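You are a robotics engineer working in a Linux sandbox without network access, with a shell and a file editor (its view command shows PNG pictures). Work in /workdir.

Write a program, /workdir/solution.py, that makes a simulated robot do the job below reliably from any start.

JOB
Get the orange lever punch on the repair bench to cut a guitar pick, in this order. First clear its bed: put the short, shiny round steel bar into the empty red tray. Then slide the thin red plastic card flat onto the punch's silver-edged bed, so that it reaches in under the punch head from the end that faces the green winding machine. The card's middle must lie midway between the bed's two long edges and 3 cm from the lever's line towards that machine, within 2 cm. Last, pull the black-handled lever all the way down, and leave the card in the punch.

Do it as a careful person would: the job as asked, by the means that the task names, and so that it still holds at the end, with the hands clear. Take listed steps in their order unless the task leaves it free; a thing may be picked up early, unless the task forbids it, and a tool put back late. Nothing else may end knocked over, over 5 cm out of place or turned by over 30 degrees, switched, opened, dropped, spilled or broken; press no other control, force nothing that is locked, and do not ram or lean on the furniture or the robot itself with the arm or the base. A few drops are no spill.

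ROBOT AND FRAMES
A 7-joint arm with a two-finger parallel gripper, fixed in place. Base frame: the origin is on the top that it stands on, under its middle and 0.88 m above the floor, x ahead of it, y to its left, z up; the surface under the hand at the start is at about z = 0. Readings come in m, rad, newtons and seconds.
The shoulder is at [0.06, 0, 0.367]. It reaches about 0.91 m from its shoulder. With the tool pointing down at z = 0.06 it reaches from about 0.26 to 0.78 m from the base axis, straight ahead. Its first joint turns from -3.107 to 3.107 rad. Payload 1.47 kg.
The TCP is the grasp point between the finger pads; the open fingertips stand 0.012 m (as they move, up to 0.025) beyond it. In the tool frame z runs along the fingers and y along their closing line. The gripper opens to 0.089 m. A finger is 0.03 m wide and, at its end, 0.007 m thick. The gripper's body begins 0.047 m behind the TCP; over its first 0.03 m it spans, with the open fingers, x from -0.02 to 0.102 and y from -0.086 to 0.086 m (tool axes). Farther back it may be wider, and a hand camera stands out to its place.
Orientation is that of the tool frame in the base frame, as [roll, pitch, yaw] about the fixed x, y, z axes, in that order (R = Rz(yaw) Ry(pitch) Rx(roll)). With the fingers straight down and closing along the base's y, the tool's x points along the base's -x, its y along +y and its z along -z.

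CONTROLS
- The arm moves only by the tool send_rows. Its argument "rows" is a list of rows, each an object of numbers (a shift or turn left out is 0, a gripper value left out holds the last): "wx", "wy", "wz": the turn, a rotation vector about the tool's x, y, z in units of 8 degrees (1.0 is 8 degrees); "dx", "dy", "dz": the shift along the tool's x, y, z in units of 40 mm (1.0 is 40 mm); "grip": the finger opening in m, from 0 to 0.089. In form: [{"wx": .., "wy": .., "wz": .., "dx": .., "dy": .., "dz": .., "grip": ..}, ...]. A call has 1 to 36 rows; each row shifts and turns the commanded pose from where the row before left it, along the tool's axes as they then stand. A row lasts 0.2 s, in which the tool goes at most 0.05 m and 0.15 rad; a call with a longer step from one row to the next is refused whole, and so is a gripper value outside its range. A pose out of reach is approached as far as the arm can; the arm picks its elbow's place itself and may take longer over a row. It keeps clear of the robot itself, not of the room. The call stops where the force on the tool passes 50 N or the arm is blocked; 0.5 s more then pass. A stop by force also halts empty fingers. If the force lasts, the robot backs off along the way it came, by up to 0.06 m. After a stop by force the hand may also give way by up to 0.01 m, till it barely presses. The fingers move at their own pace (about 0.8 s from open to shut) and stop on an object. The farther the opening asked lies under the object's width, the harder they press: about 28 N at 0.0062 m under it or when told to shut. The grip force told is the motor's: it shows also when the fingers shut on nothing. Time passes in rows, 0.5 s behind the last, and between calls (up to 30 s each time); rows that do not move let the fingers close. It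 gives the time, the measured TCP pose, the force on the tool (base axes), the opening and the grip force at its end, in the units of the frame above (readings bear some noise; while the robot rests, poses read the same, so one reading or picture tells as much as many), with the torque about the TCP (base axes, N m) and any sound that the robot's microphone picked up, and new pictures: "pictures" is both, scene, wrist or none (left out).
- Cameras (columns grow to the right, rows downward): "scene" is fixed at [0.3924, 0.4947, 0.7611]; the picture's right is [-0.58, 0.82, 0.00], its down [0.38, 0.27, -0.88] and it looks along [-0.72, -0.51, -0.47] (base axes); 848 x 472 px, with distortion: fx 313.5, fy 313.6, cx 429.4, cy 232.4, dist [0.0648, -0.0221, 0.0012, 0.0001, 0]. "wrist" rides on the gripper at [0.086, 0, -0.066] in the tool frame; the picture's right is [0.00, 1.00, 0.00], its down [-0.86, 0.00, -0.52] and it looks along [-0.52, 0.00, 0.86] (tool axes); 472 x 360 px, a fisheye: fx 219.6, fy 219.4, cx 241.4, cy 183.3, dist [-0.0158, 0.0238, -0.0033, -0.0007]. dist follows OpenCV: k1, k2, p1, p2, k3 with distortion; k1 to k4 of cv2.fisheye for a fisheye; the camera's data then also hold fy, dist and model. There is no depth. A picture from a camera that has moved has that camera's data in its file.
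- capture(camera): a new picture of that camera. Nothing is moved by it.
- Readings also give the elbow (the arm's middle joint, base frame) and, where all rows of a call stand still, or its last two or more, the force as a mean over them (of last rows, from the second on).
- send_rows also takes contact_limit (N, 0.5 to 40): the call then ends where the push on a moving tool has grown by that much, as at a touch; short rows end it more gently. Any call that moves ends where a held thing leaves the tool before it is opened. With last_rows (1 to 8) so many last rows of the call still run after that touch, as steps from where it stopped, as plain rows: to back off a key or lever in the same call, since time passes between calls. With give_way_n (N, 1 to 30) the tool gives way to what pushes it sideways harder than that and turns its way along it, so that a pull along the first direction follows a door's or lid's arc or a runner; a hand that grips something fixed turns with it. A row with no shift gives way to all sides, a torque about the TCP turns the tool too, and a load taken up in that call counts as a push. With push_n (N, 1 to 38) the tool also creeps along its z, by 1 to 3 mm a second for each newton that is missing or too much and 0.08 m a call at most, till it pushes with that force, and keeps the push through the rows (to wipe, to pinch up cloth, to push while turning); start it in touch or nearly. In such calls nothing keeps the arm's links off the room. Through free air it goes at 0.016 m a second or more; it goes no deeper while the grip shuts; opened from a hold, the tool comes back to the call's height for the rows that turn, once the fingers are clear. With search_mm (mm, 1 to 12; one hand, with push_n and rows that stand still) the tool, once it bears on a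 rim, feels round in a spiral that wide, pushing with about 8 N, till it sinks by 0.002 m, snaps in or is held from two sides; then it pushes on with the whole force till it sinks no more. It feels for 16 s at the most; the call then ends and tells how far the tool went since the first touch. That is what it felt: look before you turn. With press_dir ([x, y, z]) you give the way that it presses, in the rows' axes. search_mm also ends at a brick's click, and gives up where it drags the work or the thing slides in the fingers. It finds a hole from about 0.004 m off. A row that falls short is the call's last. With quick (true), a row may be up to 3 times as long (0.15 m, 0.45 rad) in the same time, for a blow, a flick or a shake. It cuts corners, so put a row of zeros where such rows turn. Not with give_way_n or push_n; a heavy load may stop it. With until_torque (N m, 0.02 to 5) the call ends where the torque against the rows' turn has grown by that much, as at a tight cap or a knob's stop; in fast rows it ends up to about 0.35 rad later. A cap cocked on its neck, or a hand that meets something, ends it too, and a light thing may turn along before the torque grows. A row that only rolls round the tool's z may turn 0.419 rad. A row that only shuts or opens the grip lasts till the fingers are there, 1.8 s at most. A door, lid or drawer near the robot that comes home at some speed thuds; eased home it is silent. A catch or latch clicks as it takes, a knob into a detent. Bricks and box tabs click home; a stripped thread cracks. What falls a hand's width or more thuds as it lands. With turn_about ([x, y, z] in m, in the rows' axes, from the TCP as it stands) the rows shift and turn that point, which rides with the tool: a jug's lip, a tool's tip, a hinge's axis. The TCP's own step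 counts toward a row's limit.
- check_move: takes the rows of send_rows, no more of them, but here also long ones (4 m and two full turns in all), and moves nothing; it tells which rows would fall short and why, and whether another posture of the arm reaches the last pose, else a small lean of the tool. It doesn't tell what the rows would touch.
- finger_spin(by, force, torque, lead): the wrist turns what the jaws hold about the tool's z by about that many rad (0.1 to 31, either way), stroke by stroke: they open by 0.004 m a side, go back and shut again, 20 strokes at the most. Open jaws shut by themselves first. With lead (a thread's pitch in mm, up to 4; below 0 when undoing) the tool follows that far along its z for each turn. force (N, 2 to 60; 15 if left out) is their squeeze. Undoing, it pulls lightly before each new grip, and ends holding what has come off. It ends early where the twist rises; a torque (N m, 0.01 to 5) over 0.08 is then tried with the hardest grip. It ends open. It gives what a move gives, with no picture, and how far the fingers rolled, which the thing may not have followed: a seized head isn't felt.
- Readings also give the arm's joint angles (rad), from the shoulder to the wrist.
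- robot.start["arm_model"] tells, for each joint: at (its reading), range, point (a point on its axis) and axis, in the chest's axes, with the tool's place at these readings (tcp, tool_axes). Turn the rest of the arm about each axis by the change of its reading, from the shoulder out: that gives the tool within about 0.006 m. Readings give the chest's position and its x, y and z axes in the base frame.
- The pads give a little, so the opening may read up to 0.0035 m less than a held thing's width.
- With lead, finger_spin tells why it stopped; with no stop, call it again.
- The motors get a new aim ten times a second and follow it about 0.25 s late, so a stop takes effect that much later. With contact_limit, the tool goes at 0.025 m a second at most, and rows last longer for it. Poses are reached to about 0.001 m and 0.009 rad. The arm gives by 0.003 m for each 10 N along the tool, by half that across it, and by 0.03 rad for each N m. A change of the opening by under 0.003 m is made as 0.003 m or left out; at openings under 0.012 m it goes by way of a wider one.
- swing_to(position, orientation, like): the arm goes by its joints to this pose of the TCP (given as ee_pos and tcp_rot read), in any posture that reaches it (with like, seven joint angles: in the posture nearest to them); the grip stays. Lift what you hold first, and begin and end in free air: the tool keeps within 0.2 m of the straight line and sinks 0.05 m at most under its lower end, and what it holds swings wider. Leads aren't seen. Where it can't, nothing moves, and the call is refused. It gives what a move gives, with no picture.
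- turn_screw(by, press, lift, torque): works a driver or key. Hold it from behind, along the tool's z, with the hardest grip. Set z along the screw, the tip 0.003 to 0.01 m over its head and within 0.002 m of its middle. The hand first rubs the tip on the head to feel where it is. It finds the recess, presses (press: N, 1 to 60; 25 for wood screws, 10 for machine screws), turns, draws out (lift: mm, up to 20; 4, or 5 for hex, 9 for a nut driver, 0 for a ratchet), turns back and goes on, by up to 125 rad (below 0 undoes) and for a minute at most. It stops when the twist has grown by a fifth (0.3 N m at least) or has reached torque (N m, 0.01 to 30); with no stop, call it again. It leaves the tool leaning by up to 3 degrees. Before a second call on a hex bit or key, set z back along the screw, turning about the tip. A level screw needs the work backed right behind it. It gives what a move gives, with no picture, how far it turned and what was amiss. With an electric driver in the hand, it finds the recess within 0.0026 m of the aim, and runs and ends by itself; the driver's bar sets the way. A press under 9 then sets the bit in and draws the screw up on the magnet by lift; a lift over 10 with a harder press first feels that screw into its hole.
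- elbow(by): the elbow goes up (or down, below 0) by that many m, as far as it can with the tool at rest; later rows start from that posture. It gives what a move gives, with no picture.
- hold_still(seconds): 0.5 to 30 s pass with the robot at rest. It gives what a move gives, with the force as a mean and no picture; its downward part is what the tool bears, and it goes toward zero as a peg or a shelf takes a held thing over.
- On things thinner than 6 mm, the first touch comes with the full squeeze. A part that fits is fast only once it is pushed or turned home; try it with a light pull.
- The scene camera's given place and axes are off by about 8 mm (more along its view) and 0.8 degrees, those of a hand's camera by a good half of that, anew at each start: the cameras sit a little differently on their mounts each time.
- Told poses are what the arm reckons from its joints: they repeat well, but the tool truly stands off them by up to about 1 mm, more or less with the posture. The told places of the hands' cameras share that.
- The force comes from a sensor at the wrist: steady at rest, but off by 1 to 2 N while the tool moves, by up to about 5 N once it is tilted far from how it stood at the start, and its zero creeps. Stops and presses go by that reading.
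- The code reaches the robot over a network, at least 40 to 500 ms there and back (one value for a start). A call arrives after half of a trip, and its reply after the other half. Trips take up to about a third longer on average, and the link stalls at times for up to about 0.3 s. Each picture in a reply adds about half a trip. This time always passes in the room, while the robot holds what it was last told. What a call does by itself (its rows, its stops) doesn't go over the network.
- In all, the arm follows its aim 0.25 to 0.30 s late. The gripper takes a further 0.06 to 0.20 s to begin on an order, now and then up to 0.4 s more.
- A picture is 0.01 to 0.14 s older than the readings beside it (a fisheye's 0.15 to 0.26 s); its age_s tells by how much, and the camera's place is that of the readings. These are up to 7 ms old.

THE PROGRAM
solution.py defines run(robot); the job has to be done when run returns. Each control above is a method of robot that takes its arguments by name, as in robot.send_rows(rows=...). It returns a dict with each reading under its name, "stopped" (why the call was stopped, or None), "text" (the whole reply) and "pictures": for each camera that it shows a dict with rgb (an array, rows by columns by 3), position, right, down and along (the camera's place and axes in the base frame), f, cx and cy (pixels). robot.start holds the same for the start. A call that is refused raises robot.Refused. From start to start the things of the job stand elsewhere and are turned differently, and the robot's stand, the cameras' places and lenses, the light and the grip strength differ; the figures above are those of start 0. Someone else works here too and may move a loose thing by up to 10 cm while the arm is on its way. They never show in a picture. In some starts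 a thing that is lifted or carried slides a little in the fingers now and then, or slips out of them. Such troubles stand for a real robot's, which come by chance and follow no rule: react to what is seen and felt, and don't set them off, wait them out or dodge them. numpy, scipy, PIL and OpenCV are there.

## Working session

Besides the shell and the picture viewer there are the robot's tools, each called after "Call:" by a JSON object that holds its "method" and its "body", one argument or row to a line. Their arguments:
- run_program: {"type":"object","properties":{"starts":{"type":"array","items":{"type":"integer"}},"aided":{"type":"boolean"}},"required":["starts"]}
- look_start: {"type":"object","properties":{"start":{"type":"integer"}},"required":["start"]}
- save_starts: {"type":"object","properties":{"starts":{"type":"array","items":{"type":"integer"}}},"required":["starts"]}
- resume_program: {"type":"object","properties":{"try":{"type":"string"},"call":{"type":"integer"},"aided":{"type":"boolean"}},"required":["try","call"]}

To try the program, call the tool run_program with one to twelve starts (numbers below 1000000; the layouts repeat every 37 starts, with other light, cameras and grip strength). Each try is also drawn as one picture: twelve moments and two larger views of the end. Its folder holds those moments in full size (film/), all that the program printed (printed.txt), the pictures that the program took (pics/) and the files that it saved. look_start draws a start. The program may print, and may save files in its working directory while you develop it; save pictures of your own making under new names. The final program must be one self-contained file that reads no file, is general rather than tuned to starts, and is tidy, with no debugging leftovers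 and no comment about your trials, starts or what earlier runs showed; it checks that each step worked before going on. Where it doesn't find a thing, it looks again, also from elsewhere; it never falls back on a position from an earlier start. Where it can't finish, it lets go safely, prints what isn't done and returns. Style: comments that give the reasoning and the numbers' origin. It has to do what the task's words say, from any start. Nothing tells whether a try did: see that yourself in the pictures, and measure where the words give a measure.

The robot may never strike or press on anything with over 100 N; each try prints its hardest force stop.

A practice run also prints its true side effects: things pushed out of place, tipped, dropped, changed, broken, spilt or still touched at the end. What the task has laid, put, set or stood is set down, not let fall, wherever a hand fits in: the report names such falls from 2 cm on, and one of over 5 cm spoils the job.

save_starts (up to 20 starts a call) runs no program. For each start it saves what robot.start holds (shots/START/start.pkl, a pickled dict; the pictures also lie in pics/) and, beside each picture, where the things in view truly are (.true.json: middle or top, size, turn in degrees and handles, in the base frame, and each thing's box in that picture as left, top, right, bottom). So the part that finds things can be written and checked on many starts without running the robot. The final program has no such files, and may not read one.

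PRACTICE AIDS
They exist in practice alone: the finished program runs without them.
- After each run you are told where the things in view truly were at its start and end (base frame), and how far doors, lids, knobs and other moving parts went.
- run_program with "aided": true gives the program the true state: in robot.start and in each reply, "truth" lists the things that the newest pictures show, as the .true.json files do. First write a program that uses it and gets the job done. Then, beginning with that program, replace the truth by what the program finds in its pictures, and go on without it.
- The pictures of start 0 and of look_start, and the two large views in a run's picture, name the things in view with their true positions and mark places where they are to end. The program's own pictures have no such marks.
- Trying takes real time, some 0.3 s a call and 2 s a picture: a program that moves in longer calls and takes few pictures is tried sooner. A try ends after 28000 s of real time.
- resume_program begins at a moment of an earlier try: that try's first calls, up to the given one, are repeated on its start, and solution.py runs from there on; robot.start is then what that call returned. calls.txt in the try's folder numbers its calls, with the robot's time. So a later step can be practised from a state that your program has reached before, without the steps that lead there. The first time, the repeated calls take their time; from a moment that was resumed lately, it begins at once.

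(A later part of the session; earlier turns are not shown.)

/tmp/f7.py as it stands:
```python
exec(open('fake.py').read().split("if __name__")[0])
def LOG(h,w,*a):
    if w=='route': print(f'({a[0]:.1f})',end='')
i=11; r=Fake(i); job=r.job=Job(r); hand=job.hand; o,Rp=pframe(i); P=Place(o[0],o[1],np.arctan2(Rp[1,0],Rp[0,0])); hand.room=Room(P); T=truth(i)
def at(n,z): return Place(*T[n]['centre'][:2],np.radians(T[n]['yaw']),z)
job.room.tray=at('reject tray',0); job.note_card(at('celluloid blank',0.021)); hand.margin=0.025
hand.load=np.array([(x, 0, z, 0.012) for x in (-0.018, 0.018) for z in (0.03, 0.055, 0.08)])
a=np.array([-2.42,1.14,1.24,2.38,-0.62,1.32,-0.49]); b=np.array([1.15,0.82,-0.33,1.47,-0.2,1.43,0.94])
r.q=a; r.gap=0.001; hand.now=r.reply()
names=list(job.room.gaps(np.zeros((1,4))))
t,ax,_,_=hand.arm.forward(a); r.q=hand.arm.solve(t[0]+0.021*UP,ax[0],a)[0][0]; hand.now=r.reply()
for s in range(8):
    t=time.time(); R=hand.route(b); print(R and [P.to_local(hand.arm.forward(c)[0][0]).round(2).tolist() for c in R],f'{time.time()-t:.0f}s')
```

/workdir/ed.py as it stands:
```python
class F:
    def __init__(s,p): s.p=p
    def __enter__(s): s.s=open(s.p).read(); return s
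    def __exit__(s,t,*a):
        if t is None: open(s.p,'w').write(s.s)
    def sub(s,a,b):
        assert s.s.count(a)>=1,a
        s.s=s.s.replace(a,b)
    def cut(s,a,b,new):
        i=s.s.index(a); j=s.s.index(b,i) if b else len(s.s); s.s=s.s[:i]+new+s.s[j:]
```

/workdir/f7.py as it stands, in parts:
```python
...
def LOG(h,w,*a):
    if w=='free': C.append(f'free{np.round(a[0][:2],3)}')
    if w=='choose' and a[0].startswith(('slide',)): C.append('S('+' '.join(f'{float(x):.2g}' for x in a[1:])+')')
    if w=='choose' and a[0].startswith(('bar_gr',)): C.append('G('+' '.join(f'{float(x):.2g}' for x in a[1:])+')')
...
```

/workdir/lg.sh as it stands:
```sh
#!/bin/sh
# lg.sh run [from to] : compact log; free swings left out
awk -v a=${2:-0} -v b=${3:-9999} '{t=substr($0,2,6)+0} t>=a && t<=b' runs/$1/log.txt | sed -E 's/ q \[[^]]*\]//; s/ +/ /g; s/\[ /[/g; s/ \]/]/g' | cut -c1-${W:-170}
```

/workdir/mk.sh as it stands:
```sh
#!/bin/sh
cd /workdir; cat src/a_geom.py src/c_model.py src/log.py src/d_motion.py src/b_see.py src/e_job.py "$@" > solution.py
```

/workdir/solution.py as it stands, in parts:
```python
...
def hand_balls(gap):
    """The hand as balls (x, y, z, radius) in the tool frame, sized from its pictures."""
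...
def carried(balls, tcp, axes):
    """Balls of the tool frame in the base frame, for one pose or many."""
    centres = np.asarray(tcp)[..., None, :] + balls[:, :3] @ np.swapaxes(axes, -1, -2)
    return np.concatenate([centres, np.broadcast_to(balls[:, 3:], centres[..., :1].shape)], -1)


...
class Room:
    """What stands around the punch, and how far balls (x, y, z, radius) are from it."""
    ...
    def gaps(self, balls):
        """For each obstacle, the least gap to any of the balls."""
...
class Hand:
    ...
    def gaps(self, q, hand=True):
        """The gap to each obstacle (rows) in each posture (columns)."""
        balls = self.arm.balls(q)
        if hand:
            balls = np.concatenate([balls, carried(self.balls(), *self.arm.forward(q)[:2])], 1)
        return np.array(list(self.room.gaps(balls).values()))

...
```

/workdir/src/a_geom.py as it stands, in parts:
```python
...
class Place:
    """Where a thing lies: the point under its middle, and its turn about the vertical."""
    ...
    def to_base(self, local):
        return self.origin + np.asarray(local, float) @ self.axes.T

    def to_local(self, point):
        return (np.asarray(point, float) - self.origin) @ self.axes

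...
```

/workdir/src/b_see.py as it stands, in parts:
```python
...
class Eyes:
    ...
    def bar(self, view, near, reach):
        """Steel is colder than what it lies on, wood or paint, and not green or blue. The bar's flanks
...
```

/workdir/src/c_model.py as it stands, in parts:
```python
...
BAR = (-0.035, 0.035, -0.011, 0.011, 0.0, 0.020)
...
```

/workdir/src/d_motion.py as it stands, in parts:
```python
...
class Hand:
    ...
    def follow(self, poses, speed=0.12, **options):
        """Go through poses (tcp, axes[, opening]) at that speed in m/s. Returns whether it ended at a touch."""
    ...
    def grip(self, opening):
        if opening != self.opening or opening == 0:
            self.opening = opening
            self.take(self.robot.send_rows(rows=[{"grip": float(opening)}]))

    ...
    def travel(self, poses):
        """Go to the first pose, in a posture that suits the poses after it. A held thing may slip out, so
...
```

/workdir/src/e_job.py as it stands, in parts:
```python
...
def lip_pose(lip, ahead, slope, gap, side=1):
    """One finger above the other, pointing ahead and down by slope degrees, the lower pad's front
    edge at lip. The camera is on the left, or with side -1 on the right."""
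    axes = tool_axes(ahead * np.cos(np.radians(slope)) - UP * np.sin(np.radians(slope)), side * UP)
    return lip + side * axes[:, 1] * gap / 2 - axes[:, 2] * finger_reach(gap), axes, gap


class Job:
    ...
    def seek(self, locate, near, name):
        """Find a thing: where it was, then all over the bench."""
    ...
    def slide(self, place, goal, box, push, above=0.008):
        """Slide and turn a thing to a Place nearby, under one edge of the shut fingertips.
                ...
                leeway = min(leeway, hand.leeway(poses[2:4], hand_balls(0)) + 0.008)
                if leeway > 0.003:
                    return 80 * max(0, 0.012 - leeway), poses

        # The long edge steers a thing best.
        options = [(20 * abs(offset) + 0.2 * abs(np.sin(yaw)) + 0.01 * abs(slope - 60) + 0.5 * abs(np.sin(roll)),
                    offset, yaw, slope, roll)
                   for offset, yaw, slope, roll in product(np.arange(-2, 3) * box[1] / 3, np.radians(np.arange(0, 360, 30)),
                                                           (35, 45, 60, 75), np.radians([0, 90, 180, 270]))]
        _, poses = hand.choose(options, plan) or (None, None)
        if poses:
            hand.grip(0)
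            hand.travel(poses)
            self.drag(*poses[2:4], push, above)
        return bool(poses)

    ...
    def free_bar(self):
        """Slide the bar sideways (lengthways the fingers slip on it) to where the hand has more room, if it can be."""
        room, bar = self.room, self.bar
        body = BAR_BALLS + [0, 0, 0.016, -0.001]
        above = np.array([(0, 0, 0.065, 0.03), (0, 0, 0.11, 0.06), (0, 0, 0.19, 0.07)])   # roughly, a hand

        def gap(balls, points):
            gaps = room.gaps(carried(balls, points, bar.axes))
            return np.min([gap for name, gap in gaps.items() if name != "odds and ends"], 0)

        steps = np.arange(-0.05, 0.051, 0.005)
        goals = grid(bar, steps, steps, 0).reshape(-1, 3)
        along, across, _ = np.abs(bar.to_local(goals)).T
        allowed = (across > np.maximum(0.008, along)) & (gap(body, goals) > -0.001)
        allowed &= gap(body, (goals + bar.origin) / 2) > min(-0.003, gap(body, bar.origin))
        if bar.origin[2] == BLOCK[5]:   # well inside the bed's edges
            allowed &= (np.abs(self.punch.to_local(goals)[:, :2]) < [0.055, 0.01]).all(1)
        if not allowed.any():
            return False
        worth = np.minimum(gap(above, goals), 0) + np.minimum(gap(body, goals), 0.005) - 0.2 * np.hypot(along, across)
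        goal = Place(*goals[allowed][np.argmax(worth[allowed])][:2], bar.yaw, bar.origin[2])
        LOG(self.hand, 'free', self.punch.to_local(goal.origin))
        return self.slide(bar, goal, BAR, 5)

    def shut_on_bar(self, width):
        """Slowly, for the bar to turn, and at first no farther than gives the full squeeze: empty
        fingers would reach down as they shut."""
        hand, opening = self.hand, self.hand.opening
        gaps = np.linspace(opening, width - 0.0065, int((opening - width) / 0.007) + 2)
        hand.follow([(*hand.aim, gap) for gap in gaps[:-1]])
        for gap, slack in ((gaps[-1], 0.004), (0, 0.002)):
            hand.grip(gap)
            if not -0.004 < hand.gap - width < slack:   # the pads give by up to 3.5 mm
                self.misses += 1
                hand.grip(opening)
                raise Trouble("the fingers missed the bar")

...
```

```bash
cd /workdir && cat > /tmp/p2.py <<'EOF'
import sys; sys.path.insert(0,'/workdir')
from ed import F
with F('src/e_job.py') as f:
    f.cut('''        if not allowed.any():
            return False
        worth =''','''    def shut_on_bar''','''        worth = np.minimum(gap(above, goals), 0) + np.minimum(gap(body, goals), 0.005) - 0.2 * np.hypot(along, across)
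        while allowed.any():   # under the lever the fingers can follow it only some ways
            goal = Place(*goals[allowed][np.argmax(worth[allowed])][:2], bar.yaw, bar.origin[2])
            LOG(self.hand, 'free', self.punch.to_local(goal.origin))
            if self.slide(bar, goal, BAR, 5):
                return True
            allowed &= np.linalg.norm(goals - goal.origin, axis=1) > 0.018
        return False

''')
    f.sub("(35, 45, 60, 75)","(25, 35, 45, 52, 60, 75)")
EOF
./py /tmp/p2.py && ./mk.sh; cases=""; for u in -0.005 0.0 0.007 0.014 0.02; do for y in 90 60 120; do for v in -0.015 0.0 0.015; do cases="$cases $u,$v,$y"; done; done; done; (timeout 570 ./py f7.py 27 $cases > /tmp/a.txt &  timeout 570 ./py f7.py 12 $(echo $cases | tr ' ' '\n' | tac) > /tmp/b.txt; wait); cat /tmp/a.txt /tmp/b.txt
```

```text
27 -0.005,-0.015,90 ok free[-0.055 -0.005] S(2.3 0 4.7 25 3.1) G(1.4 1 0 0 0 -0.21 1) 16s
27 -0.005,0.0,90 ok free[-0.055  0.   ] S(2.8 -0.023 4.2 25 3.1) G(1.4 1 0 0 0 -0.21 1) 17s
27 -0.005,0.015,90 ok G(2.7 1 0 0.008 0 -0.77 1) 5s
27 -0.005,-0.015,60 ok free[-0.054 -0.01 ] S(2.2 -0.012 4.7 35 3.1) G(1.6 1 0 0 0 -0.38 -1) 16s
27 -0.005,0.0,60 ok free[-0.055 -0.006] S(2 -0.023 4.7 35 3.1) G(1.5 0 -0.79 0 0 -0.38 -1) 14s
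27 -0.005,0.015,60 ok G(2.4 1 0 0 0 -0.77 1) 8s
27 -0.005,-0.015,120 ok free[-0.055 -0.009] S(2.5 0 4.2 25 0) G(1 0 0.79 0 0 0 -1) 18s
27 -0.005,0.0,120 ok free[-0.055  0.006] S(3 -0.012 4.2 25 0) G(1 0 0.79 0 0 0 -1) 12s
27 -0.005,0.015,120 ok G(2.1 1 0 -0.004 0 0.77 -1) 5s
27 0.0,-0.015,90 ok free[ 0.05  -0.005] free[-0.05  -0.005] S(2.4 0 4.7 25 3.1) G(1.4 1 0 0 0 -0.21 1) 17s
27 0.0,0.0,90 ok free[ 0.05 -0.  ] free[-0.05  0.  ] S(2.9 -0.012 4.7 25 0) G(1.2 1 0 0 0 -0.21 1) 22s
27 0.0,0.015,90 ok G(3.4 1 0 0 0 -0.98 1) free[0.05 0.01] free[-0.05   0.005] S(3.2 -0.023 4.7 25 0) G(1.2 1 0 0 0 -0.21 1) 24s
27 0.0,-0.015,60 ok free[ 0.055 -0.   ] free[-0.053 -0.007] S(2.4 0 5.2 25 3.1) G(1.7 0 -0.79 0 0 -0.38 -1) 19s
27 0.0,0.0,60 ok free[0.054 0.003] free[-0.054 -0.003] S(2.4 -0.023 4.7 35 3.1) G(1.4 0 -0.79 0 0 -0.38 -1) 21s
27 0.0,0.015,60 ok G(2.5 1 0 0 0 -0.77 1) 8s
27 0.0,-0.015,120 ok free[-0.055 -0.   ] S(2.6 0 4.2 25 0) G(1 0 0.79 0 0 0 -1) 20s
27 0.0,0.0,120 ok free[ 0.054 -0.003] free[-0.054  0.003] S(3.2 -0.012 4.2 25 0) G(1.1 0 0.79 0 0 0 -1) 16s
27 0.0,0.015,120 ok G(1.8 1 0 0 0 0.77 -1) 3s
27 0.007,-0.015,90 ok free[ 0.052 -0.005] free[0.042 0.01 ] free[-0.043 -0.005] S(2.9 0 4.7 25 3.1) G(1.6 1 0 0 0 -0.21 -1) 22s
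27 0.007,0.0,90 ok free[ 0.052 -0.   ] free[-0.043  0.   ] S(3 -0.012 4.7 25 3.1) G(1.6 1 0 0 0 -0.21 -1) 21s
27 0.007,0.015,90 ok G(3.1 0 -0.79 0.02 0 0.98 -1) free[0.052 0.01 ] free[ 0.042 -0.005] free[-0.043  0.005] S(3.2 -0.023 4.7 25 3.1) G(1.5 1 0 0 0 -0.21 1) 21s
27 0.007,-0.015,60 ok free[ 0.055 -0.002] free[-0.046 -0.007] S(2.9 0 5.2 25 3.1) G(1.9 0 -0.79 -0.01 0 -0.21 -1) 23s
27 0.007,0.0,60 ok free[0.054 0.002] free[-0.054 -0.005] S(2.8 -0.023 4.7 25 3.1) G(1.6 0 -0.79 0 0 -0.38 -1) 18s
27 0.007,0.015,60 ok G(2.4 0 -0.52 0.02 0 0.77 -1) free[0.053 0.005] S(1.8 0.023 2.6 45 3.1) G(0.99 0 -0.79 0 0 0 -1) 13s
27 0.007,-0.015,120 ok free[ 0.053 -0.005] free[-0.054 -0.01 ] S(3.1 0 4.2 25 0) G(1.1 0 0.79 0 0 0 -1) 15s
27 0.007,0.0,120 ok free[ 0.054 -0.002] S(2.5 -0.023 1 52 1.6) G(1.2 0 0.79 0 0 -0.38 -1) 11s
27 0.007,0.015,120 ok G(1.8 1 0 0 0 0.77 -1) 4s
27 0.014,-0.015,90 ok free[ 0.054 -0.005] free[0.044 0.01 ] S(1.3 0 2.1 35 3.1) G(1.1 1 0 0 0 0.21 -1) 10s
27 0.014,0.0,90 ok free[ 0.054 -0.   ] free[0.039 0.01 ] S(2 -0.012 1.6 45 4.7) G(1.3 1 0 0 0 0.21 -1) 17s
27 0.014,0.015,90 ok G(2.7 1 0 -0.008 0 0.56 1) 3s
27 0.014,-0.015,60 ok free[ 0.055 -0.004] S(1.6 0.012 2.6 45 0) G(1.1 0 -0.79 0 0 0 -1) 9s
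27 0.014,0.0,60 ok free[ 0.054 -0.   ] free[-0.049 -0.01 ] S(3.4 -0.023 5.2 25 3.1) G(1.9 0 -0.79 -0.01 0 -0.21 1) 16s
27 0.014,0.015,60 ok G(2 0 -0.79 0.02 0 0.38 -1) 4s
27 0.014,-0.015,120 ok free[ 0.054 -0.004] free[-0.052 -0.001] free[0.037 0.004] S(1.5 0 1.6 35 3.1) G(2.2 1 0 -0.004 0 0.77 -1) 13s
27 0.014,0.0,120 ok free[0.054 0.   ] S(1.6 -0.023 1 52 3.1) G(1.3 1 0 0 0 0.38 -1) 8s
27 0.014,0.015,120 ok G(1.8 1 0 0 0 0.77 -1) 3s
27 0.02,-0.015,90 ok free[ 0.05  -0.005] S(1.6 0 1.6 52 4.7) G(0.98 1 0 0 0 0.21 -1) 16s
27 0.02,0.0,90 ok free[ 0.05 -0.  ] S(1.9 -0.012 1.6 52 4.7) G(0.98 1 0 0 0 0.21 -1) 13s
27 0.02,0.015,90 ok G(2.2 1 0 -0.004 0 0.56 1) 3s
27 0.02,-0.015,60 ok free[ 0.054 -0.006] S(1.2 0.012 2.6 45 0) G(1.1 0 -0.79 0 0 0 -1) 12s
27 0.02,0.0,60 ok G(2.3 0 -0.52 0.02 0 0.77 -1) free[0.054 0.009] S(1.3 0.012 2.1 52 3.1) G(0.93 0 -0.79 0 0 0 -1) 9s
27 0.02,0.015,60 ok G(1.9 0 -0.52 0.02 0 0.56 -1) 4s
27 0.02,-0.015,120 ok free[0.055 0.005] S(1.4 -0.012 1 52 3.1) G(1.3 1 0 0 0 0.21 -1) 8s
27 0.02,0.0,120 ok free[0.053 0.002] S(1.2 -0.012 1 52 3.1) G(1.3 1 0 0 0 0.38 -1) 8s
27 0.02,0.015,120 ok G(1.8 1 0 0 0 0.77 -1) 3s
12 0.02,0.015,120 ok G(1.9 1 0 0 0 0.77 -1) 5s
12 0.02,0.0,120 ok free[0.053 0.002] S(1.2 -0.012 1 52 3.1) G(1.3 1 0 0 0 0.38 -1) 12s
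12 0.02,-0.015,120 ok free[0.055 0.005] S(1.3 -0.012 1 52 3.1) G(1.2 1 0 0 0 0.21 -1) 11s
12 0.02,0.015,60 ok G(2 0 -0.52 0.02 0 0.56 -1) 6s
12 0.02,0.0,60 ok G(2.4 0 -0.52 0.02 0 0.77 -1) free[0.054 0.009] S(1.3 0.012 2.1 52 3.1) G(0.91 0 -0.79 0 0 0 -1) 13s
12 0.02,-0.015,60 ok free[ 0.054 -0.006] S(1.2 0.012 2.1 52 3.1) G(0.88 0 -0.79 0 0 0 -1) 11s
12 0.02,0.015,90 ok G(2.3 1 0 -0.004 0 0.56 1) 5s
12 0.02,0.0,90 ok free[ 0.055 -0.   ] S(1.9 -0.012 1.6 52 4.7) G(0.99 1 0 0 0 0.21 -1) 15s
12 0.02,-0.015,90 ok free[ 0.055 -0.005] S(1.7 0 1.6 52 4.7) G(0.98 1 0 0 0 0.21 -1) 15s
12 0.014,0.015,120 ok G(1.9 1 0 0 0 0.77 -1) 4s
12 0.014,0.0,120 ok free[0.054 0.   ] S(1.6 -0.023 1 52 3.1) G(1.3 1 0 0 0 0.38 -1) 10s
12 0.014,-0.015,120 ok free[ 0.054 -0.004] free[-0.054  0.003] free[0.037 0.004] S(1.5 0 1.6 35 3.1) G(2.3 1 0 -0.004 0 0.77 -1) 18s
12 0.014,0.015,60 ok G(2 0 -0.79 0.02 0 0.38 -1) 5s
12 0.014,0.0,60 ok free[ 0.054 -0.   ] free[-0.049 -0.01 ] S(3.1 -0.012 5.2 25 3.1) G(1.8 0 -0.79 -0.01 0 -0.21 1) 16s
12 0.014,-0.015,60 ok free[ 0.055 -0.004] S(1.8 0.012 2.6 45 0) G(1.1 0 -0.79 0 0 0 -1) 13s
12 0.014,0.015,90 ok G(2.7 1 0 -0.008 0 0.56 1) 3s
12 0.014,0.0,90 ok free[ 0.054 -0.   ] free[0.039 0.01 ] S(2 -0.012 1.6 45 4.7) G(1.3 1 0 0 0 0.21 -1) 19s
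12 0.014,-0.015,90 ok free[ 0.054 -0.005] free[0.044 0.01 ] S(1.3 0 2.1 35 3.1) G(1.1 1 0 0 0 0.21 -1) 14s
12 0.007,0.015,120 ok G(1.9 1 0 0 0 0.77 -1) 6s
12 0.007,0.0,120 ok free[ 0.054 -0.002] S(2.6 -0.023 1 52 1.6) G(1.2 0 0.79 0 0 -0.38 -1) 11s
12 0.007,-0.015,120 ok free[ 0.053 -0.005] free[-0.054  0.001] S(2.8 0 4.2 25 3.1) G(1.3 0 0.79 0 0 0 -1) 15s
12 0.007,0.015,60 ok G(2.4 1 0 0 0 -0.98 1) 8s
12 0.007,0.0,60 ok free[0.054 0.002] free[-0.054 -0.005] S(2.8 -0.012 5.2 25 3.1) G(1.5 0 -0.79 0 0 -0.38 -1) 21s
12 0.007,-0.015,60 ok free[ 0.055 -0.002] free[-0.046 -0.007] S(2.7 0 5.2 25 3.1) G(1.9 0 -0.79 -0.01 0 -0.21 -1) 17s
12 0.007,0.015,90 ok G(3.1 0 -0.79 0.02 0 0.98 -1) free[0.052 0.01 ] free[ 0.052 -0.01 ] free[-0.043  0.01 ] S(3.1 -0.023 4.7 25 3.1) G(1.3 1 0 0 0 -0.21 1) 18s
12 0.007,0.0,90 ok free[ 0.052 -0.   ] free[-0.043 -0.   ] S(2.8 -0.012 4.7 25 3.1) G(1.5 1 0 0 0 -0.21 -1) 15s
12 0.007,-0.015,90 ok free[ 0.052 -0.005] free[0.042 0.01 ] free[-0.043 -0.005] S(2.7 0 4.7 25 3.1) G(1.5 1 0 0 0 -0.21 -1) 22s
12 0.0,0.015,120 ok G(1.9 1 0 0 0 0.77 -1) 5s
12 0.0,0.0,120 ok free[ 0.054 -0.003] free[-0.054  0.003] S(2.9 -0.012 4.2 25 3.1) G(1.3 0 0.79 0 0 0 -1) 14s
12 0.0,-0.015,120 ok free[ 0.053 -0.007] free[-0.052 -0.005] S(2.3 0 4.2 25 3.1) G(1.4 0 0.52 0 0 0.38 1) 14s
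12 0.0,0.015,60 ok G(2.3 1 0 0 0 -0.77 1) 6s
12 0.0,0.0,60 ok free[0.054 0.003] free[-0.054 -0.003] S(2.2 -0.023 4.7 35 3.1) G(1.4 0 -0.79 0 0 -0.38 -1) 18s
12 0.0,-0.015,60 ok free[ 0.055 -0.   ] free[-0.053 -0.007] S(2.3 0 5.2 25 3.1) G(1.6 0 -0.79 0 0 -0.38 -1) 19s
12 0.0,0.015,90 ok G(3.1 1 0 0 0 -0.98 1) free[0.05 0.01] free[-0.05  0.01] S(3 -0.023 4.7 25 3.1) G(1.4 1 0 0 0 -0.21 1) 17s
12 0.0,0.0,90 ok free[ 0.05 -0.  ] free[-0.05 -0.  ] S(2.6 -0.012 4.7 25 3.1) G(1.4 1 0 0 0 -0.21 1) 15s
12 0.0,-0.015,90 ok free[ 0.05  -0.005] free[-0.05  -0.005] S(2.2 0 4.7 25 3.1) G(1.3 1 0 0 0 -0.21 1) 14s
12 -0.005,0.015,120 ok G(2.2 1 0 0 0 0.77 -1) free[-0.054  0.01 ] S(3.3 0.023 3.7 25 0) G(1.1 0 0.79 0 0 0 -1) 12s
12 -0.005,0.0,120 ok free[-0.055  0.006] S(2.7 -0.012 4.2 25 3.1) G(1.3 0 0.79 0 0 0 -1) 9s
12 -0.005,-0.015,120 ok free[-0.055 -0.009] S(2.3 0 4.2 25 3.1) G(1.3 0 0.79 0 0 0 -1) 10s
12 -0.005,0.015,60 ok G(2.3 1 0 0 0 -0.77 1) 5s
12 -0.005,0.0,60 ok free[-0.055 -0.006] S(1.8 -0.023 4.7 35 3.1) G(1.4 0 -0.79 0 0 -0.38 -1) 12s
12 -0.005,-0.015,60 ok free[-0.054 -0.01 ] S(2 -0.012 4.7 35 3.1) G(1.5 1 0 0 0 -0.56 -1) 10s
12 -0.005,0.015,90 ok G(2.6 1 0 0.008 0 -0.77 1) 5s
12 -0.005,0.0,90 ok free[-0.055 -0.   ] S(2.6 -0.012 4.7 25 3.1) G(1.4 1 0 0 0 -0.21 1) 13s
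12 -0.005,-0.015,90 ok free[-0.055 -0.005] S(2.3 0 4.7 25 3.1) G(1.4 1 0 0 0 -0.21 1) 13s
```

```bash
cd /workdir && cat > src/t11.py <<'EOF'

_survey = Job.survey
def survey2(job):
    _survey(job); hand, P = job.hand, job.punch
    rng = np.random.default_rng(int(job.robot.start["pictures"]["wrist"]["rgb"].sum()))
    bar = job.seek(job.eyes.bar, job.bar.origin, "bar"); u, v, _ = P.to_local(bar.origin)
    if u < 0.035 or abs(bar.axes[:, 0] @ P.axes[:, 0]) > 0.3: return
    goal = rng.uniform(-0.004, 0.008); print("TEST push to", goal)
    lip = lambda x, z: lip_pose(P.to_base([x, -0.004, z]), -P.axes[:, 0], 53, 0)
    hand.grip(0); hand.travel([lip(u + 0.025, 0.1), lip(goal + 0.014, 0.05)])
    hand.follow([lip(u + 0.022, 0.0505)], 0.04); hand.follow([lip(goal + 0.014, 0.0505)], 0.01, contact_limit=8)
    hand.follow([lip(0.05, 0.06), lip(0.08, 0.11)], 0.04)
Job.survey = survey2
EOF
./mk.sh src/t11.py
```

```text
(no output)
```

Call:
{"method": "run_program", "body": {
  "starts": [323,341,345,350],
  "aided": true
}}

```text
start 323: the program ran to its end; ended at 278 s after 106 calls; force stops 0; side effects: none; picture: runs/029_start323/film.png
truly, at the start (base frame, m): steel tone bar middle [0.285, -0.44, 0.053], turned -90.0 degrees; reject tray middle [0.246, -0.222, 0.015], turned 172.0 degrees; celluloid blank middle [0.1, -0.2, 0.022], turned -90.0 degrees; pick punch bed top [0.266, -0.44, 0.04], turned 180.0 degrees; pick punch lever middle [0.24, -0.385, 0.155], turned to -0.0 degrees (shut 0.0, open 27.0)
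truly, at the end (base frame, m): steel tone bar middle [0.245, -0.221, 0.014], turned -8.0 degrees; reject tray middle [0.246, -0.222, 0.015], turned 172.0 degrees; celluloid blank middle [0.266, -0.438, 0.041], turned 0.0 degrees; pick punch bed top [0.266, -0.44, 0.04], turned 180.0 degrees; pick punch lever middle [0.24, -0.385, 0.155], turned to -0.0 degrees (shut 0.0, open 27.0); sponge middle [0.44, -0.22, 0.016]; pickup winder crank middle [0.478, -0.43, 0.122], turned to 0.0 degrees (shut 0.0, open 360.0); guitar polish tin middle [0.1, -0.201, 0.011], turned -90.0 degrees; pickup winder zero button middle [0.55, -0.387, 0.058], slid to -0.0 (shut 0.0, open 0.003); felt dauber middle [0.39, 0.045, 0.029], turned -90.0 degrees; pickup bobbin middle [0.618, -0.42, 0.1], turned to -0.0 degrees (shut 0.0, open 360.0); oil dish middle [0.5, 0.045, 0.013], turned -90.0 degrees
truly, parts that move: pick punch lever turns from 0 (shut) to 27 (open) degrees: -0 at the start, -0 to 25.6 on the way, -0 at the end; pickup winder crank turns from 0 (shut) to 360 (open) degrees: 0 at the start, 0 to 0 on the way, 0 at the end; pickup bobbin turns from 0 (shut) to 360 (open) degrees: -0 at the start, -0 to -0 on the way, -0 at the end; pickup winder zero button slides from 0 (shut) to 3 (open) mm: -0 at the start, -0 to -0 on the way, -0 at the end; guitar tuner power switch turns from 0 (shut) to 24 (open) degrees: -0 at the start, -0 to -0 on the way, -0 at the end; turntable start button slides from 0 (shut) to 3 (open) mm: -0 at the start, -0 to -0 on the way, -0 at the end
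TEST push to 0.003848316512919222
Done.

start 341: the program ran to its end; ended at 284 s after 126 calls; force stops 0; side effects: none; picture: runs/029_start341/film.png
truly, at the start (base frame, m): steel tone bar middle [0.285, -0.44, 0.053], turned -90.0 degrees; reject tray middle [0.252, -0.258, 0.015], turned 87.0 degrees; celluloid blank middle [0.1, -0.2, 0.022], turned -90.0 degrees; pick punch bed top [0.266, -0.44, 0.04], turned 180.0 degrees; pick punch lever middle [0.24, -0.385, 0.155], turned to -0.0 degrees (shut 0.0, open 27.0); vinyl record middle [-0.24, -0.44, 0.394], turned -90.0 degrees; empty record sleeve middle [-0.24, -0.44, 0.392], turned -90.0 degrees
truly, at the end (base frame, m): steel tone bar middle [0.253, -0.259, 0.014], turned 87.0 degrees; reject tray middle [0.252, -0.258, 0.015], turned 87.0 degrees; celluloid blank middle [0.268, -0.442, 0.041], turned 0.0 degrees; pick punch bed top [0.266, -0.44, 0.04], turned 180.0 degrees; pick punch lever middle [0.24, -0.385, 0.155], turned to -0.0 degrees (shut 0.0, open 27.0); sponge middle [0.44, -0.22, 0.016]; pickup winder crank middle [0.478, -0.43, 0.122], turned to 0.0 degrees (shut 0.0, open 360.0); guitar polish tin middle [0.1, -0.202, 0.011], turned -90.0 degrees; pickup winder zero button middle [0.55, -0.387, 0.058], slid to -0.0 (shut 0.0, open 0.003); felt dauber middle [0.39, 0.045, 0.029], turned -90.0 degrees; pickup bobbin middle [0.618, -0.42, 0.1], turned to -0.0 degrees (shut 0.0, open 360.0); oil dish middle [0.5, 0.045, 0.013], turned -90.0 degrees
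truly, parts that move: pick punch lever turns from 0 (shut) to 27 (open) degrees: -0 at the start, -0 to 25.6 on the way, -0 at the end; pickup winder crank turns from 0 (shut) to 360 (open) degrees: 0 at the start, 0 to 0 on the way, 0 at the end; pickup winder zero button slides from 0 (shut) to 3 (open) mm: -0 at the start, -0 to -0 on the way, -0 at the end; pickup bobbin turns from 0 (shut) to 360 (open) degrees: -0 at the start, -0 to -0 on the way, -0 at the end; turntable start button slides from 0 (shut) to 3 (open) mm: -0 at the start, -0 to -0 on the way, -0 at the end
TEST push to -0.0023943970311809917
Done.

start 345: the program ran to its end; ended at 360 s after 155 calls; force stops 0; side effects: none; picture: runs/029_start345/film.png
truly, at the start (base frame, m): steel tone bar middle [0.185, -0.44, 0.053], turned -90.0 degrees; reject tray middle [0.295, -0.095, 0.015], turned -177.0 degrees; celluloid blank middle [0.0, -0.2, 0.022], turned -90.0 degrees; pick punch bed top [0.166, -0.44, 0.04], turned 180.0 degrees; pick punch lever middle [0.14, -0.385, 0.155], turned to -0.0 degrees (shut 0.0, open 27.0); empty record sleeve middle [-0.34, -0.44, 0.392], turned -90.0 degrees
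truly, at the end (base frame, m): steel tone bar middle [0.296, -0.094, 0.014], turned 17.0 degrees; reject tray middle [0.295, -0.095, 0.015], turned -177.0 degrees; celluloid blank middle [0.166, -0.439, 0.041], turned 0.0 degrees; pick punch bed top [0.166, -0.44, 0.04], turned 180.0 degrees; pick punch lever middle [0.14, -0.385, 0.155], turned to -0.0 degrees (shut 0.0, open 27.0); sponge middle [0.34, -0.22, 0.016]; pickup winder crank middle [0.378, -0.43, 0.122], turned to 0.0 degrees (shut 0.0, open 360.0); guitar polish tin middle [0.0, -0.201, 0.011], turned -90.0 degrees; pickup winder zero button middle [0.45, -0.387, 0.058], slid to -0.0 (shut 0.0, open 0.003); felt dauber middle [0.29, 0.045, 0.029], turned -90.0 degrees; pickup bobbin middle [0.518, -0.42, 0.1], turned to -0.0 degrees (shut 0.0, open 360.0); oil dish middle [0.4, 0.045, 0.013], turned -90.0 degrees
truly, parts that move: pick punch lever turns from 0 (shut) to 27 (open) degrees: -0 at the start, -0 to 25.6 on the way, -0 at the end; pickup winder crank turns from 0 (shut) to 360 (open) degrees: 0 at the start, 0 to 0 on the way, 0 at the end; pickup bobbin turns from 0 (shut) to 360 (open) degrees: -0 at the start, -0 to -0 on the way, -0 at the end; pickup winder zero button slides from 0 (shut) to 3 (open) mm: -0 at the start, -0 to -0 on the way, -0 at the end; guitar tuner power switch turns from 0 (shut) to 24 (open) degrees: -0 at the start, -0 to -0 on the way, -0 at the end; turntable start button slides from 0 (shut) to 3 (open) mm: -0 at the start, -0 to -0 on the way, -0 at the end
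TEST push to 0.003229170258431874
Done.

start 350: the program ran to its end; ended at 275 s after 124 calls; force stops 0; side effects: none; picture: runs/029_start350/film.png
truly, at the start (base frame, m): steel tone bar middle [0.235, -0.44, 0.053], turned -90.0 degrees; reject tray middle [0.242, -0.184, 0.015], turned -92.0 degrees; celluloid blank middle [0.05, -0.2, 0.022], turned -90.0 degrees; pick punch lever middle [0.19, -0.385, 0.155], turned to -0.0 degrees (shut 0.0, open 27.0); pickup winder crank middle [0.428, -0.43, 0.122], turned to 0.0 degrees (shut 0.0, open 360.0)
truly, at the end (base frame, m): steel tone bar middle [0.247, -0.182, 0.014], turned 87.0 degrees; reject tray middle [0.242, -0.184, 0.015], turned -92.0 degrees; celluloid blank middle [0.219, -0.441, 0.042], turned 0.0 degrees; pick punch bed top [0.216, -0.44, 0.04], turned -180.0 degrees; pick punch lever middle [0.19, -0.385, 0.155], turned to -0.0 degrees (shut 0.0, open 27.0); sponge middle [0.39, -0.22, 0.016]; pickup winder crank middle [0.428, -0.43, 0.122], turned to 0.0 degrees (shut 0.0, open 360.0); guitar polish tin middle [0.05, -0.201, 0.011], turned -90.0 degrees; pickup winder zero button middle [0.5, -0.387, 0.058], slid to -0.0 (shut 0.0, open 0.003); felt dauber middle [0.34, 0.045, 0.029], turned -90.0 degrees; pickup bobbin middle [0.568, -0.42, 0.1], turned to -0.0 degrees (shut 0.0, open 360.0); oil dish middle [0.45, 0.045, 0.013], turned -90.0 degrees
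truly, parts that move: pick punch lever turns from 0 (shut) to 27 (open) degrees: -0 at the start, -0 to 25.1 on the way, -0 at the end; pickup winder crank turns from 0 (shut) to 360 (open) degrees: 0 at the start, 0 to 0 on the way, 0 at the end; pickup winder zero button slides from 0 (shut) to 3 (open) mm: -0 at the start, -0 to -0 on the way, -0 at the end; pickup bobbin turns from 0 (shut) to 360 (open) degrees: -0 at the start, -0 to -0 on the way, -0 at the end; guitar tuner power switch turns from 0 (shut) to 24 (open) degrees: -0 at the start, -0 to -0 on the way, -0 at the end
TEST push to 0.0014436337803139312
Done.
```

```bash
cd /workdir && ./mk.sh; for s in 323 341 345 350; do echo == $s; W=130 ./lg.sh 029_start$s | grep "free\|slide\|bar_gras\| miss\|depth\|see 0.034.* 0.04\]\|TROUBLE\|STOP" | grep -v "as was asked\|the force on the tool ch"; done; W=170 ./lg.sh 029_start350 225 250
```

```text
== 323
[31.2] see 0.034 at [0.0446 -0.0002 0.04] yaw 89.8 score 0.87 share 0.67
[43.8] move [0.0715 -0.0041 0.07] z[-0.6 0. -0.8] err [39.1 -0.1 0.1] F [0. 0.4 0.2] gap 0.0 STOP stopped in row 7: the force on t
[51.5] see 0.034 at [0.0358 0.0004 0.04] yaw 88.7 score 0.83 share 0.83
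[51.5] choose bar_gras 2.1921 0.0 -0.7854 0.02 0.0 0.7679 -1.0
[88.6] see 0.034 at [0.0377 -0.0263 0.04] yaw 55.0 score 0.67 share 0.50
[95.7] see 0.034 at [0.0352 0.0003 0.04] yaw 89.9 score 0.86 share 0.81
[95.7] choose bar_gras 2.2607 1.0 0.0 -0.008 0.0 0.0 -1.0
[161.6] move [0.0069 0.2314 0.0273] z[-0.05 -0.39 -0.92] err [-0.6 0.4 8.5] F [0.1 -0.1 0.9] gap 0.0699 STOP stopped in row 10: th
[173.0] see 0.034 at [0.0294 0.2165 0.04] yaw -6.9 score 0.49 share 0.44
[194.2] move [-0.1389 0.2456 0.0524] z[-0. 0.74 -0.67] err [0.1 0. 8.5] F [-0.2 0.1 1.5] gap 0.0213 STOP stopped in row 5: the for
[231.1] move [0.076 0.0002 0.1087] z[-0.64 0. -0.77] err [0.4 0.2 20.1] F [0.2 0.4 0.9] gap 0.0012 STOP stopped in row 6: the forc
[231.1] depth 0.0206
[244.8] miss [0.0021 0.002 0.] 0.0557
[273.1] miss [0.0022 0.0018 0.] -0.0033
== 341
[26.3] see 0.034 at [0.0457 -0.0004 0.04] yaw -90.0 score 0.87 share 0.81
[50.4] see 0.034 at [-0.0021 0.0003 0.04] yaw 89.4 score 0.77 share 0.87
[50.4] free [-0.0521 0.0008 0.04]
[50.4] choose slide.<l 2.7329 -0.0117 4.7124 25.0 0.0
[72.3] move [-0.0176 -0.0116 0.0811] z[0.9 -0.01 -0.43] err [-0.4 -0.4 12.5] F [-0.4 0.1 0.1] gap 0.0 STOP stopped in row 3: the f
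[86.4] see 0.034 at [-0.019 -0.0001 0.04] yaw 89.8 score 0.85 share 0.67
[86.4] free [-0.054 0.0001 0.04]
[86.4] choose slide.<l 1.2852 0.0 4.7124 45.0 0.0
[102.4] move [-0.0273 -0.0009 0.0833] z[0.71 -0. -0.71] err [-0.1 -0.8 9.2] F [-0.1 0.2 -0.3] gap 0.0 STOP stopped in row 5: the f
[113.0] see 0.034 at [-0.0522 -0.0005 0.04] yaw 88.1 score 0.80 share 0.75
[113.0] choose bar_gras 1.09 1.0 0.0 0.0 0.0 -0.2094 1.0
[147.4] see 0.034 at [-0.0491 -0.0001 0.04] yaw -89.7 score 0.82 share 0.85
[151.2] see 0.034 at [-0.0447 0.0005 0.04] yaw -82.1 score 0.53 share 0.56
[181.3] move [0.0179 0.1817 0.0304] z[-0.57 0.04 -0.82] err [0.2 -0. 5.8] F [-0.3 0.7 -1.1] gap 0.0704 STOP stopped in row 10: the
[186.9] see 0.034 at [0.0387 0.1745 0.04] yaw 88.4 score 0.60 share 0.42
[201.5] move [-0.1404 0.2455 0.0519] z[-0. 0.74 -0.67] err [0.4 -0.3 8.] F [0.1 0.4 0.8] gap 0.0221 STOP stopped in row 5: the for
[237.4] move [0.0763 0. 0.1081] z[-0.64 0. -0.77] err [0.7 0. 19.5] F [-0.4 0.3 -0.1] gap 0.0013 STOP stopped in row 7: the force 
[237.4] depth 0.0214
[251.1] miss [0.0043 -0.0019 -0.] -0.0694
[280.0] miss [0.0042 -0.0023 -0.] -0.2007
== 345
[28.5] see 0.034 at [0.0467 -0.0002 0.04] yaw -89.7 score 0.89 share 0.60
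[52.9] see 0.034 at [0. 0.0017 0.04] yaw -89.7 score 0.78 share 0.83
[52.9] free [0.05 0.002 0.04]
[52.9] free [-0.05 0.0015 0.04]
[52.9] choose slide.<l 2.6744 -0.0117 4.7124 25.0 3.1416
[73.7] move [-0.0151 -0.01 0.0819] z[0.91 0. -0.42] err [-0.2 0. 13.3] F [-0.3 0.2 0.3] gap 0.0 STOP stopped in row 3: the force o
[87.4] see 0.034 at [-0.0039 -0.0008 0.04] yaw -88.8 score 0.73 share 0.54
[87.4] free [-0.054 0.0031 0.04]
[87.4] choose slide.<l 2.5988 -0.0117 4.7124 25.0 3.1416
[105.8] move [-0.0184 -0.0127 0.0821] z[0.91 0.02 -0.42] err [0.2 0.1 13.5] F [-0.4 0.2 0.4] gap 0.0 STOP stopped in row 3: the fo
[120.0] see 0.034 at [-0.0107 -0.0016 0.04] yaw -88.9 score 0.74 share 0.73
[120.0] free [-0.0508 0.0026 0.04]
[120.0] choose slide.<l 2.1648 -0.0233 4.1888 25.0 3.1416
[141.9] move [-0.0233 -0.0155 0.082] z[0.79 -0.44 -0.43] err [-0.4 0.2 13.4] F [-0.5 0.1 0.1] gap 0.0 STOP stopped in row 3: the f
[157.4] see 0.034 at [-0.0126 0.0011 0.04] yaw -89.9 score 0.84 share 0.87
[157.4] free [-0.0526 0.001 0.04]
[157.4] choose slide.<l 2.0152 -0.0233 4.1888 25.0 0.0
[179.6] move [-0.0256 -0.013 0.082] z[0.78 -0.45 -0.42] err [-0.6 -0.3 13.4] F [-0.2 0.4 0.9] gap 0.0 STOP stopped in row 3: the f
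[193.5] see 0.034 at [-0.0485 -0.0019 0.04] yaw -88.9 score 0.82 share 0.73
[193.5] choose bar_gras 1.1335 1.0 0.0 0.0 0.0 -0.384 1.0
[224.4] see 0.034 at [-0.0442 -0.0026 0.04] yaw -84.7 score 0.77 share 0.58
[228.4] see 0.034 at [-0.0352 0.0006 0.04] yaw -88.0 score 0.57 share 0.75
[255.2] move [0.1545 0.3467 0.0283] z[-0.12 0.36 -0.93] err [-0.5 -0.3 1.1] F [0.2 0.2 0.8] gap 0.07 STOP stopped in row 11: the f
[260.8] see 0.034 at [0.1769 0.347 0.04] yaw 16.3 score 0.58 share 0.42
[277.4] move [-0.1404 0.2459 0.0524] z[-0. 0.74 -0.67] err [0.8 0.1 8.5] F [-0.2 -0.3 0.8] gap 0.022 STOP stopped in row 5: the fo
[313.4] move [0.0762 -0. 0.1082] z[-0.64 -0. -0.77] err [0.6 -0. 19.6] F [-0.8 0.2 0.8] gap 0.0013 STOP stopped in row 7: the forc
[313.4] depth 0.0213
[327.9] miss [0.0027 0.0018 -0.] -0.3252
[356.0] miss [0.0027 0.0021 -0.] -1.598
== 350
[29.2] see 0.034 at [0.0442 0.0005 0.04] yaw -88.8 score 0.87 share 0.94
[53.2] see 0.034 at [-0.0009 0.0022 0.04] yaw -89.5 score 0.77 share 0.90
[53.2] free [-0.0509 0.0017 0.04]
[53.2] choose slide.<l 2.8973 -0.0117 4.7124 25.0 3.1416
[72.0] move [-0.0156 -0.0097 0.0816] z[0.91 0.01 -0.42] err [0.2 -0.1 13.] F [0.1 -0.4 0.7] gap 0.0 STOP stopped in row 3: the for
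[85.1] see 0.034 at [-0.0169 -0.0008 0.04] yaw -87.6 score 0.50 share 0.40
[91.7] see 0.034 at [-0.0151 0.0012 0.04] yaw -89.4 score 0.83 share 0.98
[91.7] free [-0.0501 0.0008 0.04]
[91.7] choose slide.<l 1.482 0.0 4.7124 45.0 0.0
[110.9] move [-0.0236 0.001 0.0836] z[0.7 0. -0.71] err [-0.3 -0.1 9.5] F [0.2 -0. 0.8] gap 0.0 STOP stopped in row 5: the force o
[121.6] see 0.034 at [-0.0497 -0.0009 0.04] yaw 87.6 score 0.84 share 0.69
[121.6] choose bar_gras 0.9392 1.0 0.0 0.0 0.0 -0.2094 1.0
[149.3] see 0.034 at [-0.0445 -0.0012 0.04] yaw -86.5 score 0.81 share 0.60
[153.3] see 0.034 at [-0.0438 -0.0007 0.04] yaw 89.7 score 0.52 share 0.65
[179.5] move [0.0548 0.2569 0.0295] z[-0.4 0.02 -0.92] err [0.6 -0.5 4.] F [-0.2 0.1 -0.6] gap 0.0704 STOP stopped in row 10: the 
[184.7] see 0.034 at [0.0745 0.2313 0.04] yaw 82.9 score 0.75 share 0.42
[200.2] move [-0.1397 0.2453 0.0525] z[-0. 0.74 -0.67] err [-0.2 -0.1 8.6] F [0.1 -0.4 1.3] gap 0.0221 STOP stopped in row 5: the 
[229.9] move [0.0758 -0.0004 0.1075] z[-0.64 -0. -0.77] err [0.2 -0.4 18.9] F [-0.2 0.6 0.7] gap 0.0013 STOP stopped in row 7: the
[229.9] depth 0.0221
[243.3] miss [0.004 0.0001 0.] 1.4465
[271.0] miss [0.0039 -0.0002 0.] 1.1153
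[226.2] move [9.590e-02 1.000e-04 1.485e-01] z[-0.64 -0. -0.77] err [0.3 0.1 -0.1] F [-0.2 0.7 -0.2] gap 0.0013 
[227.8] move [0.0756 0.0003 0.118] z[-0.64 -0. -0.77] err [-0. 0.3 -0.6] F [-0.1 0.1 0.] gap 0.0013 
[229.9] move [0.0758 -0.0004 0.1075] z[-0.64 -0. -0.77] err [0.2 -0.4 18.9] F [-0.2 0.6 0.7] gap 0.0013 STOP stopped in row 7: the force on the tool changed by as much as
[229.9] depth 0.0221
[231.9] move [0.0456 0.0004 0.1077] z[-0.64 -0. -0.77] err [-0.1 0.4 0.2] F [-0.2 0.3 -0.1] gap 0.0013 
[233.4] move [0.0456 0.0005 0.1077] z[-0.64 -0. -0.77] err [-0.1 0.5 0.2] F [-0.3 0.1 0.] gap 0.0141 
[236.8] move [0.0872 0.0004 0.0763] z[-0.47 0. -0.88] err [0.2 0.4 0.1] F [-0.4 0.3 -0.3] gap 0.0221 
[238.4] move [0.0905 0.0007 0.1381] z[-0.42 -0. -0.91] err [-0.1 0.7 0.8] F [-0.2 0.1 -0.1] gap 0.0221 
[241.7] move [0.0904 0.0198 0.2] z[-0. -0. -1.] err [0.4 -0.2 -0.] F [-0.1 0.1 0.] gap 0.0221 
[243.3] move [0.0905 0.0198 0.2] z[-0. -0. -1.] err [0.5 -0.2 -0.] F [0. 0. -0.1] gap 0.0795 
[243.3] see 0.043 at [0.0081 -0.0099 0.] yaw -0.7 score 0.72 share 0.50
[243.3] see 0.043 at [0.0126 -0.0023 0.021] yaw -6.3 score 0.85 share 0.35
[243.3] see 0.043 at [0.028 0.0001 0.04] yaw 1.4 score 0.92 share 0.80
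[243.3] miss [0.004 0.0001 0.] 1.4465
[243.3] choose pull_lev 1.1094 -1.0
[246.0] move [0.0905 0.0198 0.1999] z[-0. -0. -1.] err [0.5 -0.2 -0.1] F [0. 0.1 -0.1] gap 0.0 
[247.7] move [1.000e-04 1.194e-01 2.546e-01] z[-0. 0.41 -0.91] err [0.1 -0. -0.] F [-0.1 0.1 0.] gap 0.0 
```

```bash
cd /workdir && cat > /tmp/c1.py <<'EOF'
exec(open('/workdir/solution.py').read())
room=Room(Place(0,0,0)); L=0.086
for front in (-0.009,-0.011,-0.015):
  for depth in (0.015,0.021,0.025):
    def under(tilt,slope,gap):
        t,d=np.radians([tilt,slope]); return lip_pose(np.array([front+L*np.cos(t)-depth*np.cos(d),0,max(0.049,0.04+L*np.sin(t)-depth*np.sin(d))]),np.array([-1.,0,0]),slope,gap)
    out=[]
    for pose,gap in ((under(50,50,0),0),(under(50,50,0),0.014),(under(40,53,.014),.014),(under(30,56,.018),.018),(under(16,58,.022),.022)):
        g=room.gaps(carried(hand_balls(gap),pose[0],pose[1])); g.pop('bed'); g.pop('odds and ends'); n=min(g,key=g.get); out.append(f'{n}:{g[n]*1000:.1f}')
    print(front,depth,*out)
EOF
./py /tmp/c1.py
```

```text
-0.009 0.015 stand:-8.8 stand:-13.8 stand:-19.6 stand:-32.1 stand:-51.5
-0.009 0.021 stand:-13.4 stand:-18.4 stand:-24.4 stand:-37.1 stand:-53.5
-0.009 0.025 stand:-16.5 stand:-21.5 stand:-27.6 stand:-40.4 stand:-53.5
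-0.011 0.015 stand:-8.8 stand:-13.8 stand:-19.6 stand:-32.1 stand:-51.5
-0.011 0.021 stand:-13.4 stand:-18.4 stand:-24.4 stand:-37.1 stand:-53.5
-0.011 0.025 stand:-16.5 stand:-21.5 stand:-27.6 stand:-40.4 stand:-53.5
-0.015 0.015 stand:-8.8 stand:-13.8 stand:-19.6 stand:-32.1 stand:-51.5
-0.015 0.021 stand:-13.4 stand:-18.4 stand:-24.4 stand:-37.1 stand:-53.5
-0.015 0.025 stand:-16.5 stand:-21.5 stand:-27.6 stand:-40.4 stand:-53.5
```

```bash
cd /workdir && sed -i "s/g.pop('bed');/g.pop('bed'); g.pop('stand');/" /tmp/c1.py && ./py /tmp/c1.py
```

```text
-0.009 0.015 punch head:21.7 punch head:15.6 punch head:21.8 punch head:28.4 crank:23.7
-0.009 0.021 punch head:18.6 punch head:12.5 punch head:19.0 lever arm:25.2 lever arm:25.5
-0.009 0.025 punch head:16.7 punch head:10.6 punch head:17.4 lever arm:22.1 lever arm:23.4
-0.011 0.015 punch head:19.7 punch head:13.6 punch head:19.8 punch head:26.5 crank:25.5
-0.011 0.021 punch head:16.7 punch head:10.6 punch head:17.2 lever arm:23.3 lever arm:23.5
-0.011 0.025 punch head:14.9 punch head:8.8 punch head:15.6 lever arm:20.2 lever arm:21.4
-0.015 0.015 punch head:15.9 punch head:9.8 punch head:16.0 punch head:22.8 lever arm:22.7
-0.015 0.021 punch head:13.0 punch head:6.9 punch head:13.5 lever arm:19.5 lever arm:19.5
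-0.015 0.025 punch head:11.3 punch head:5.3 punch head:12.1 lever arm:16.3 lever arm:17.4
```

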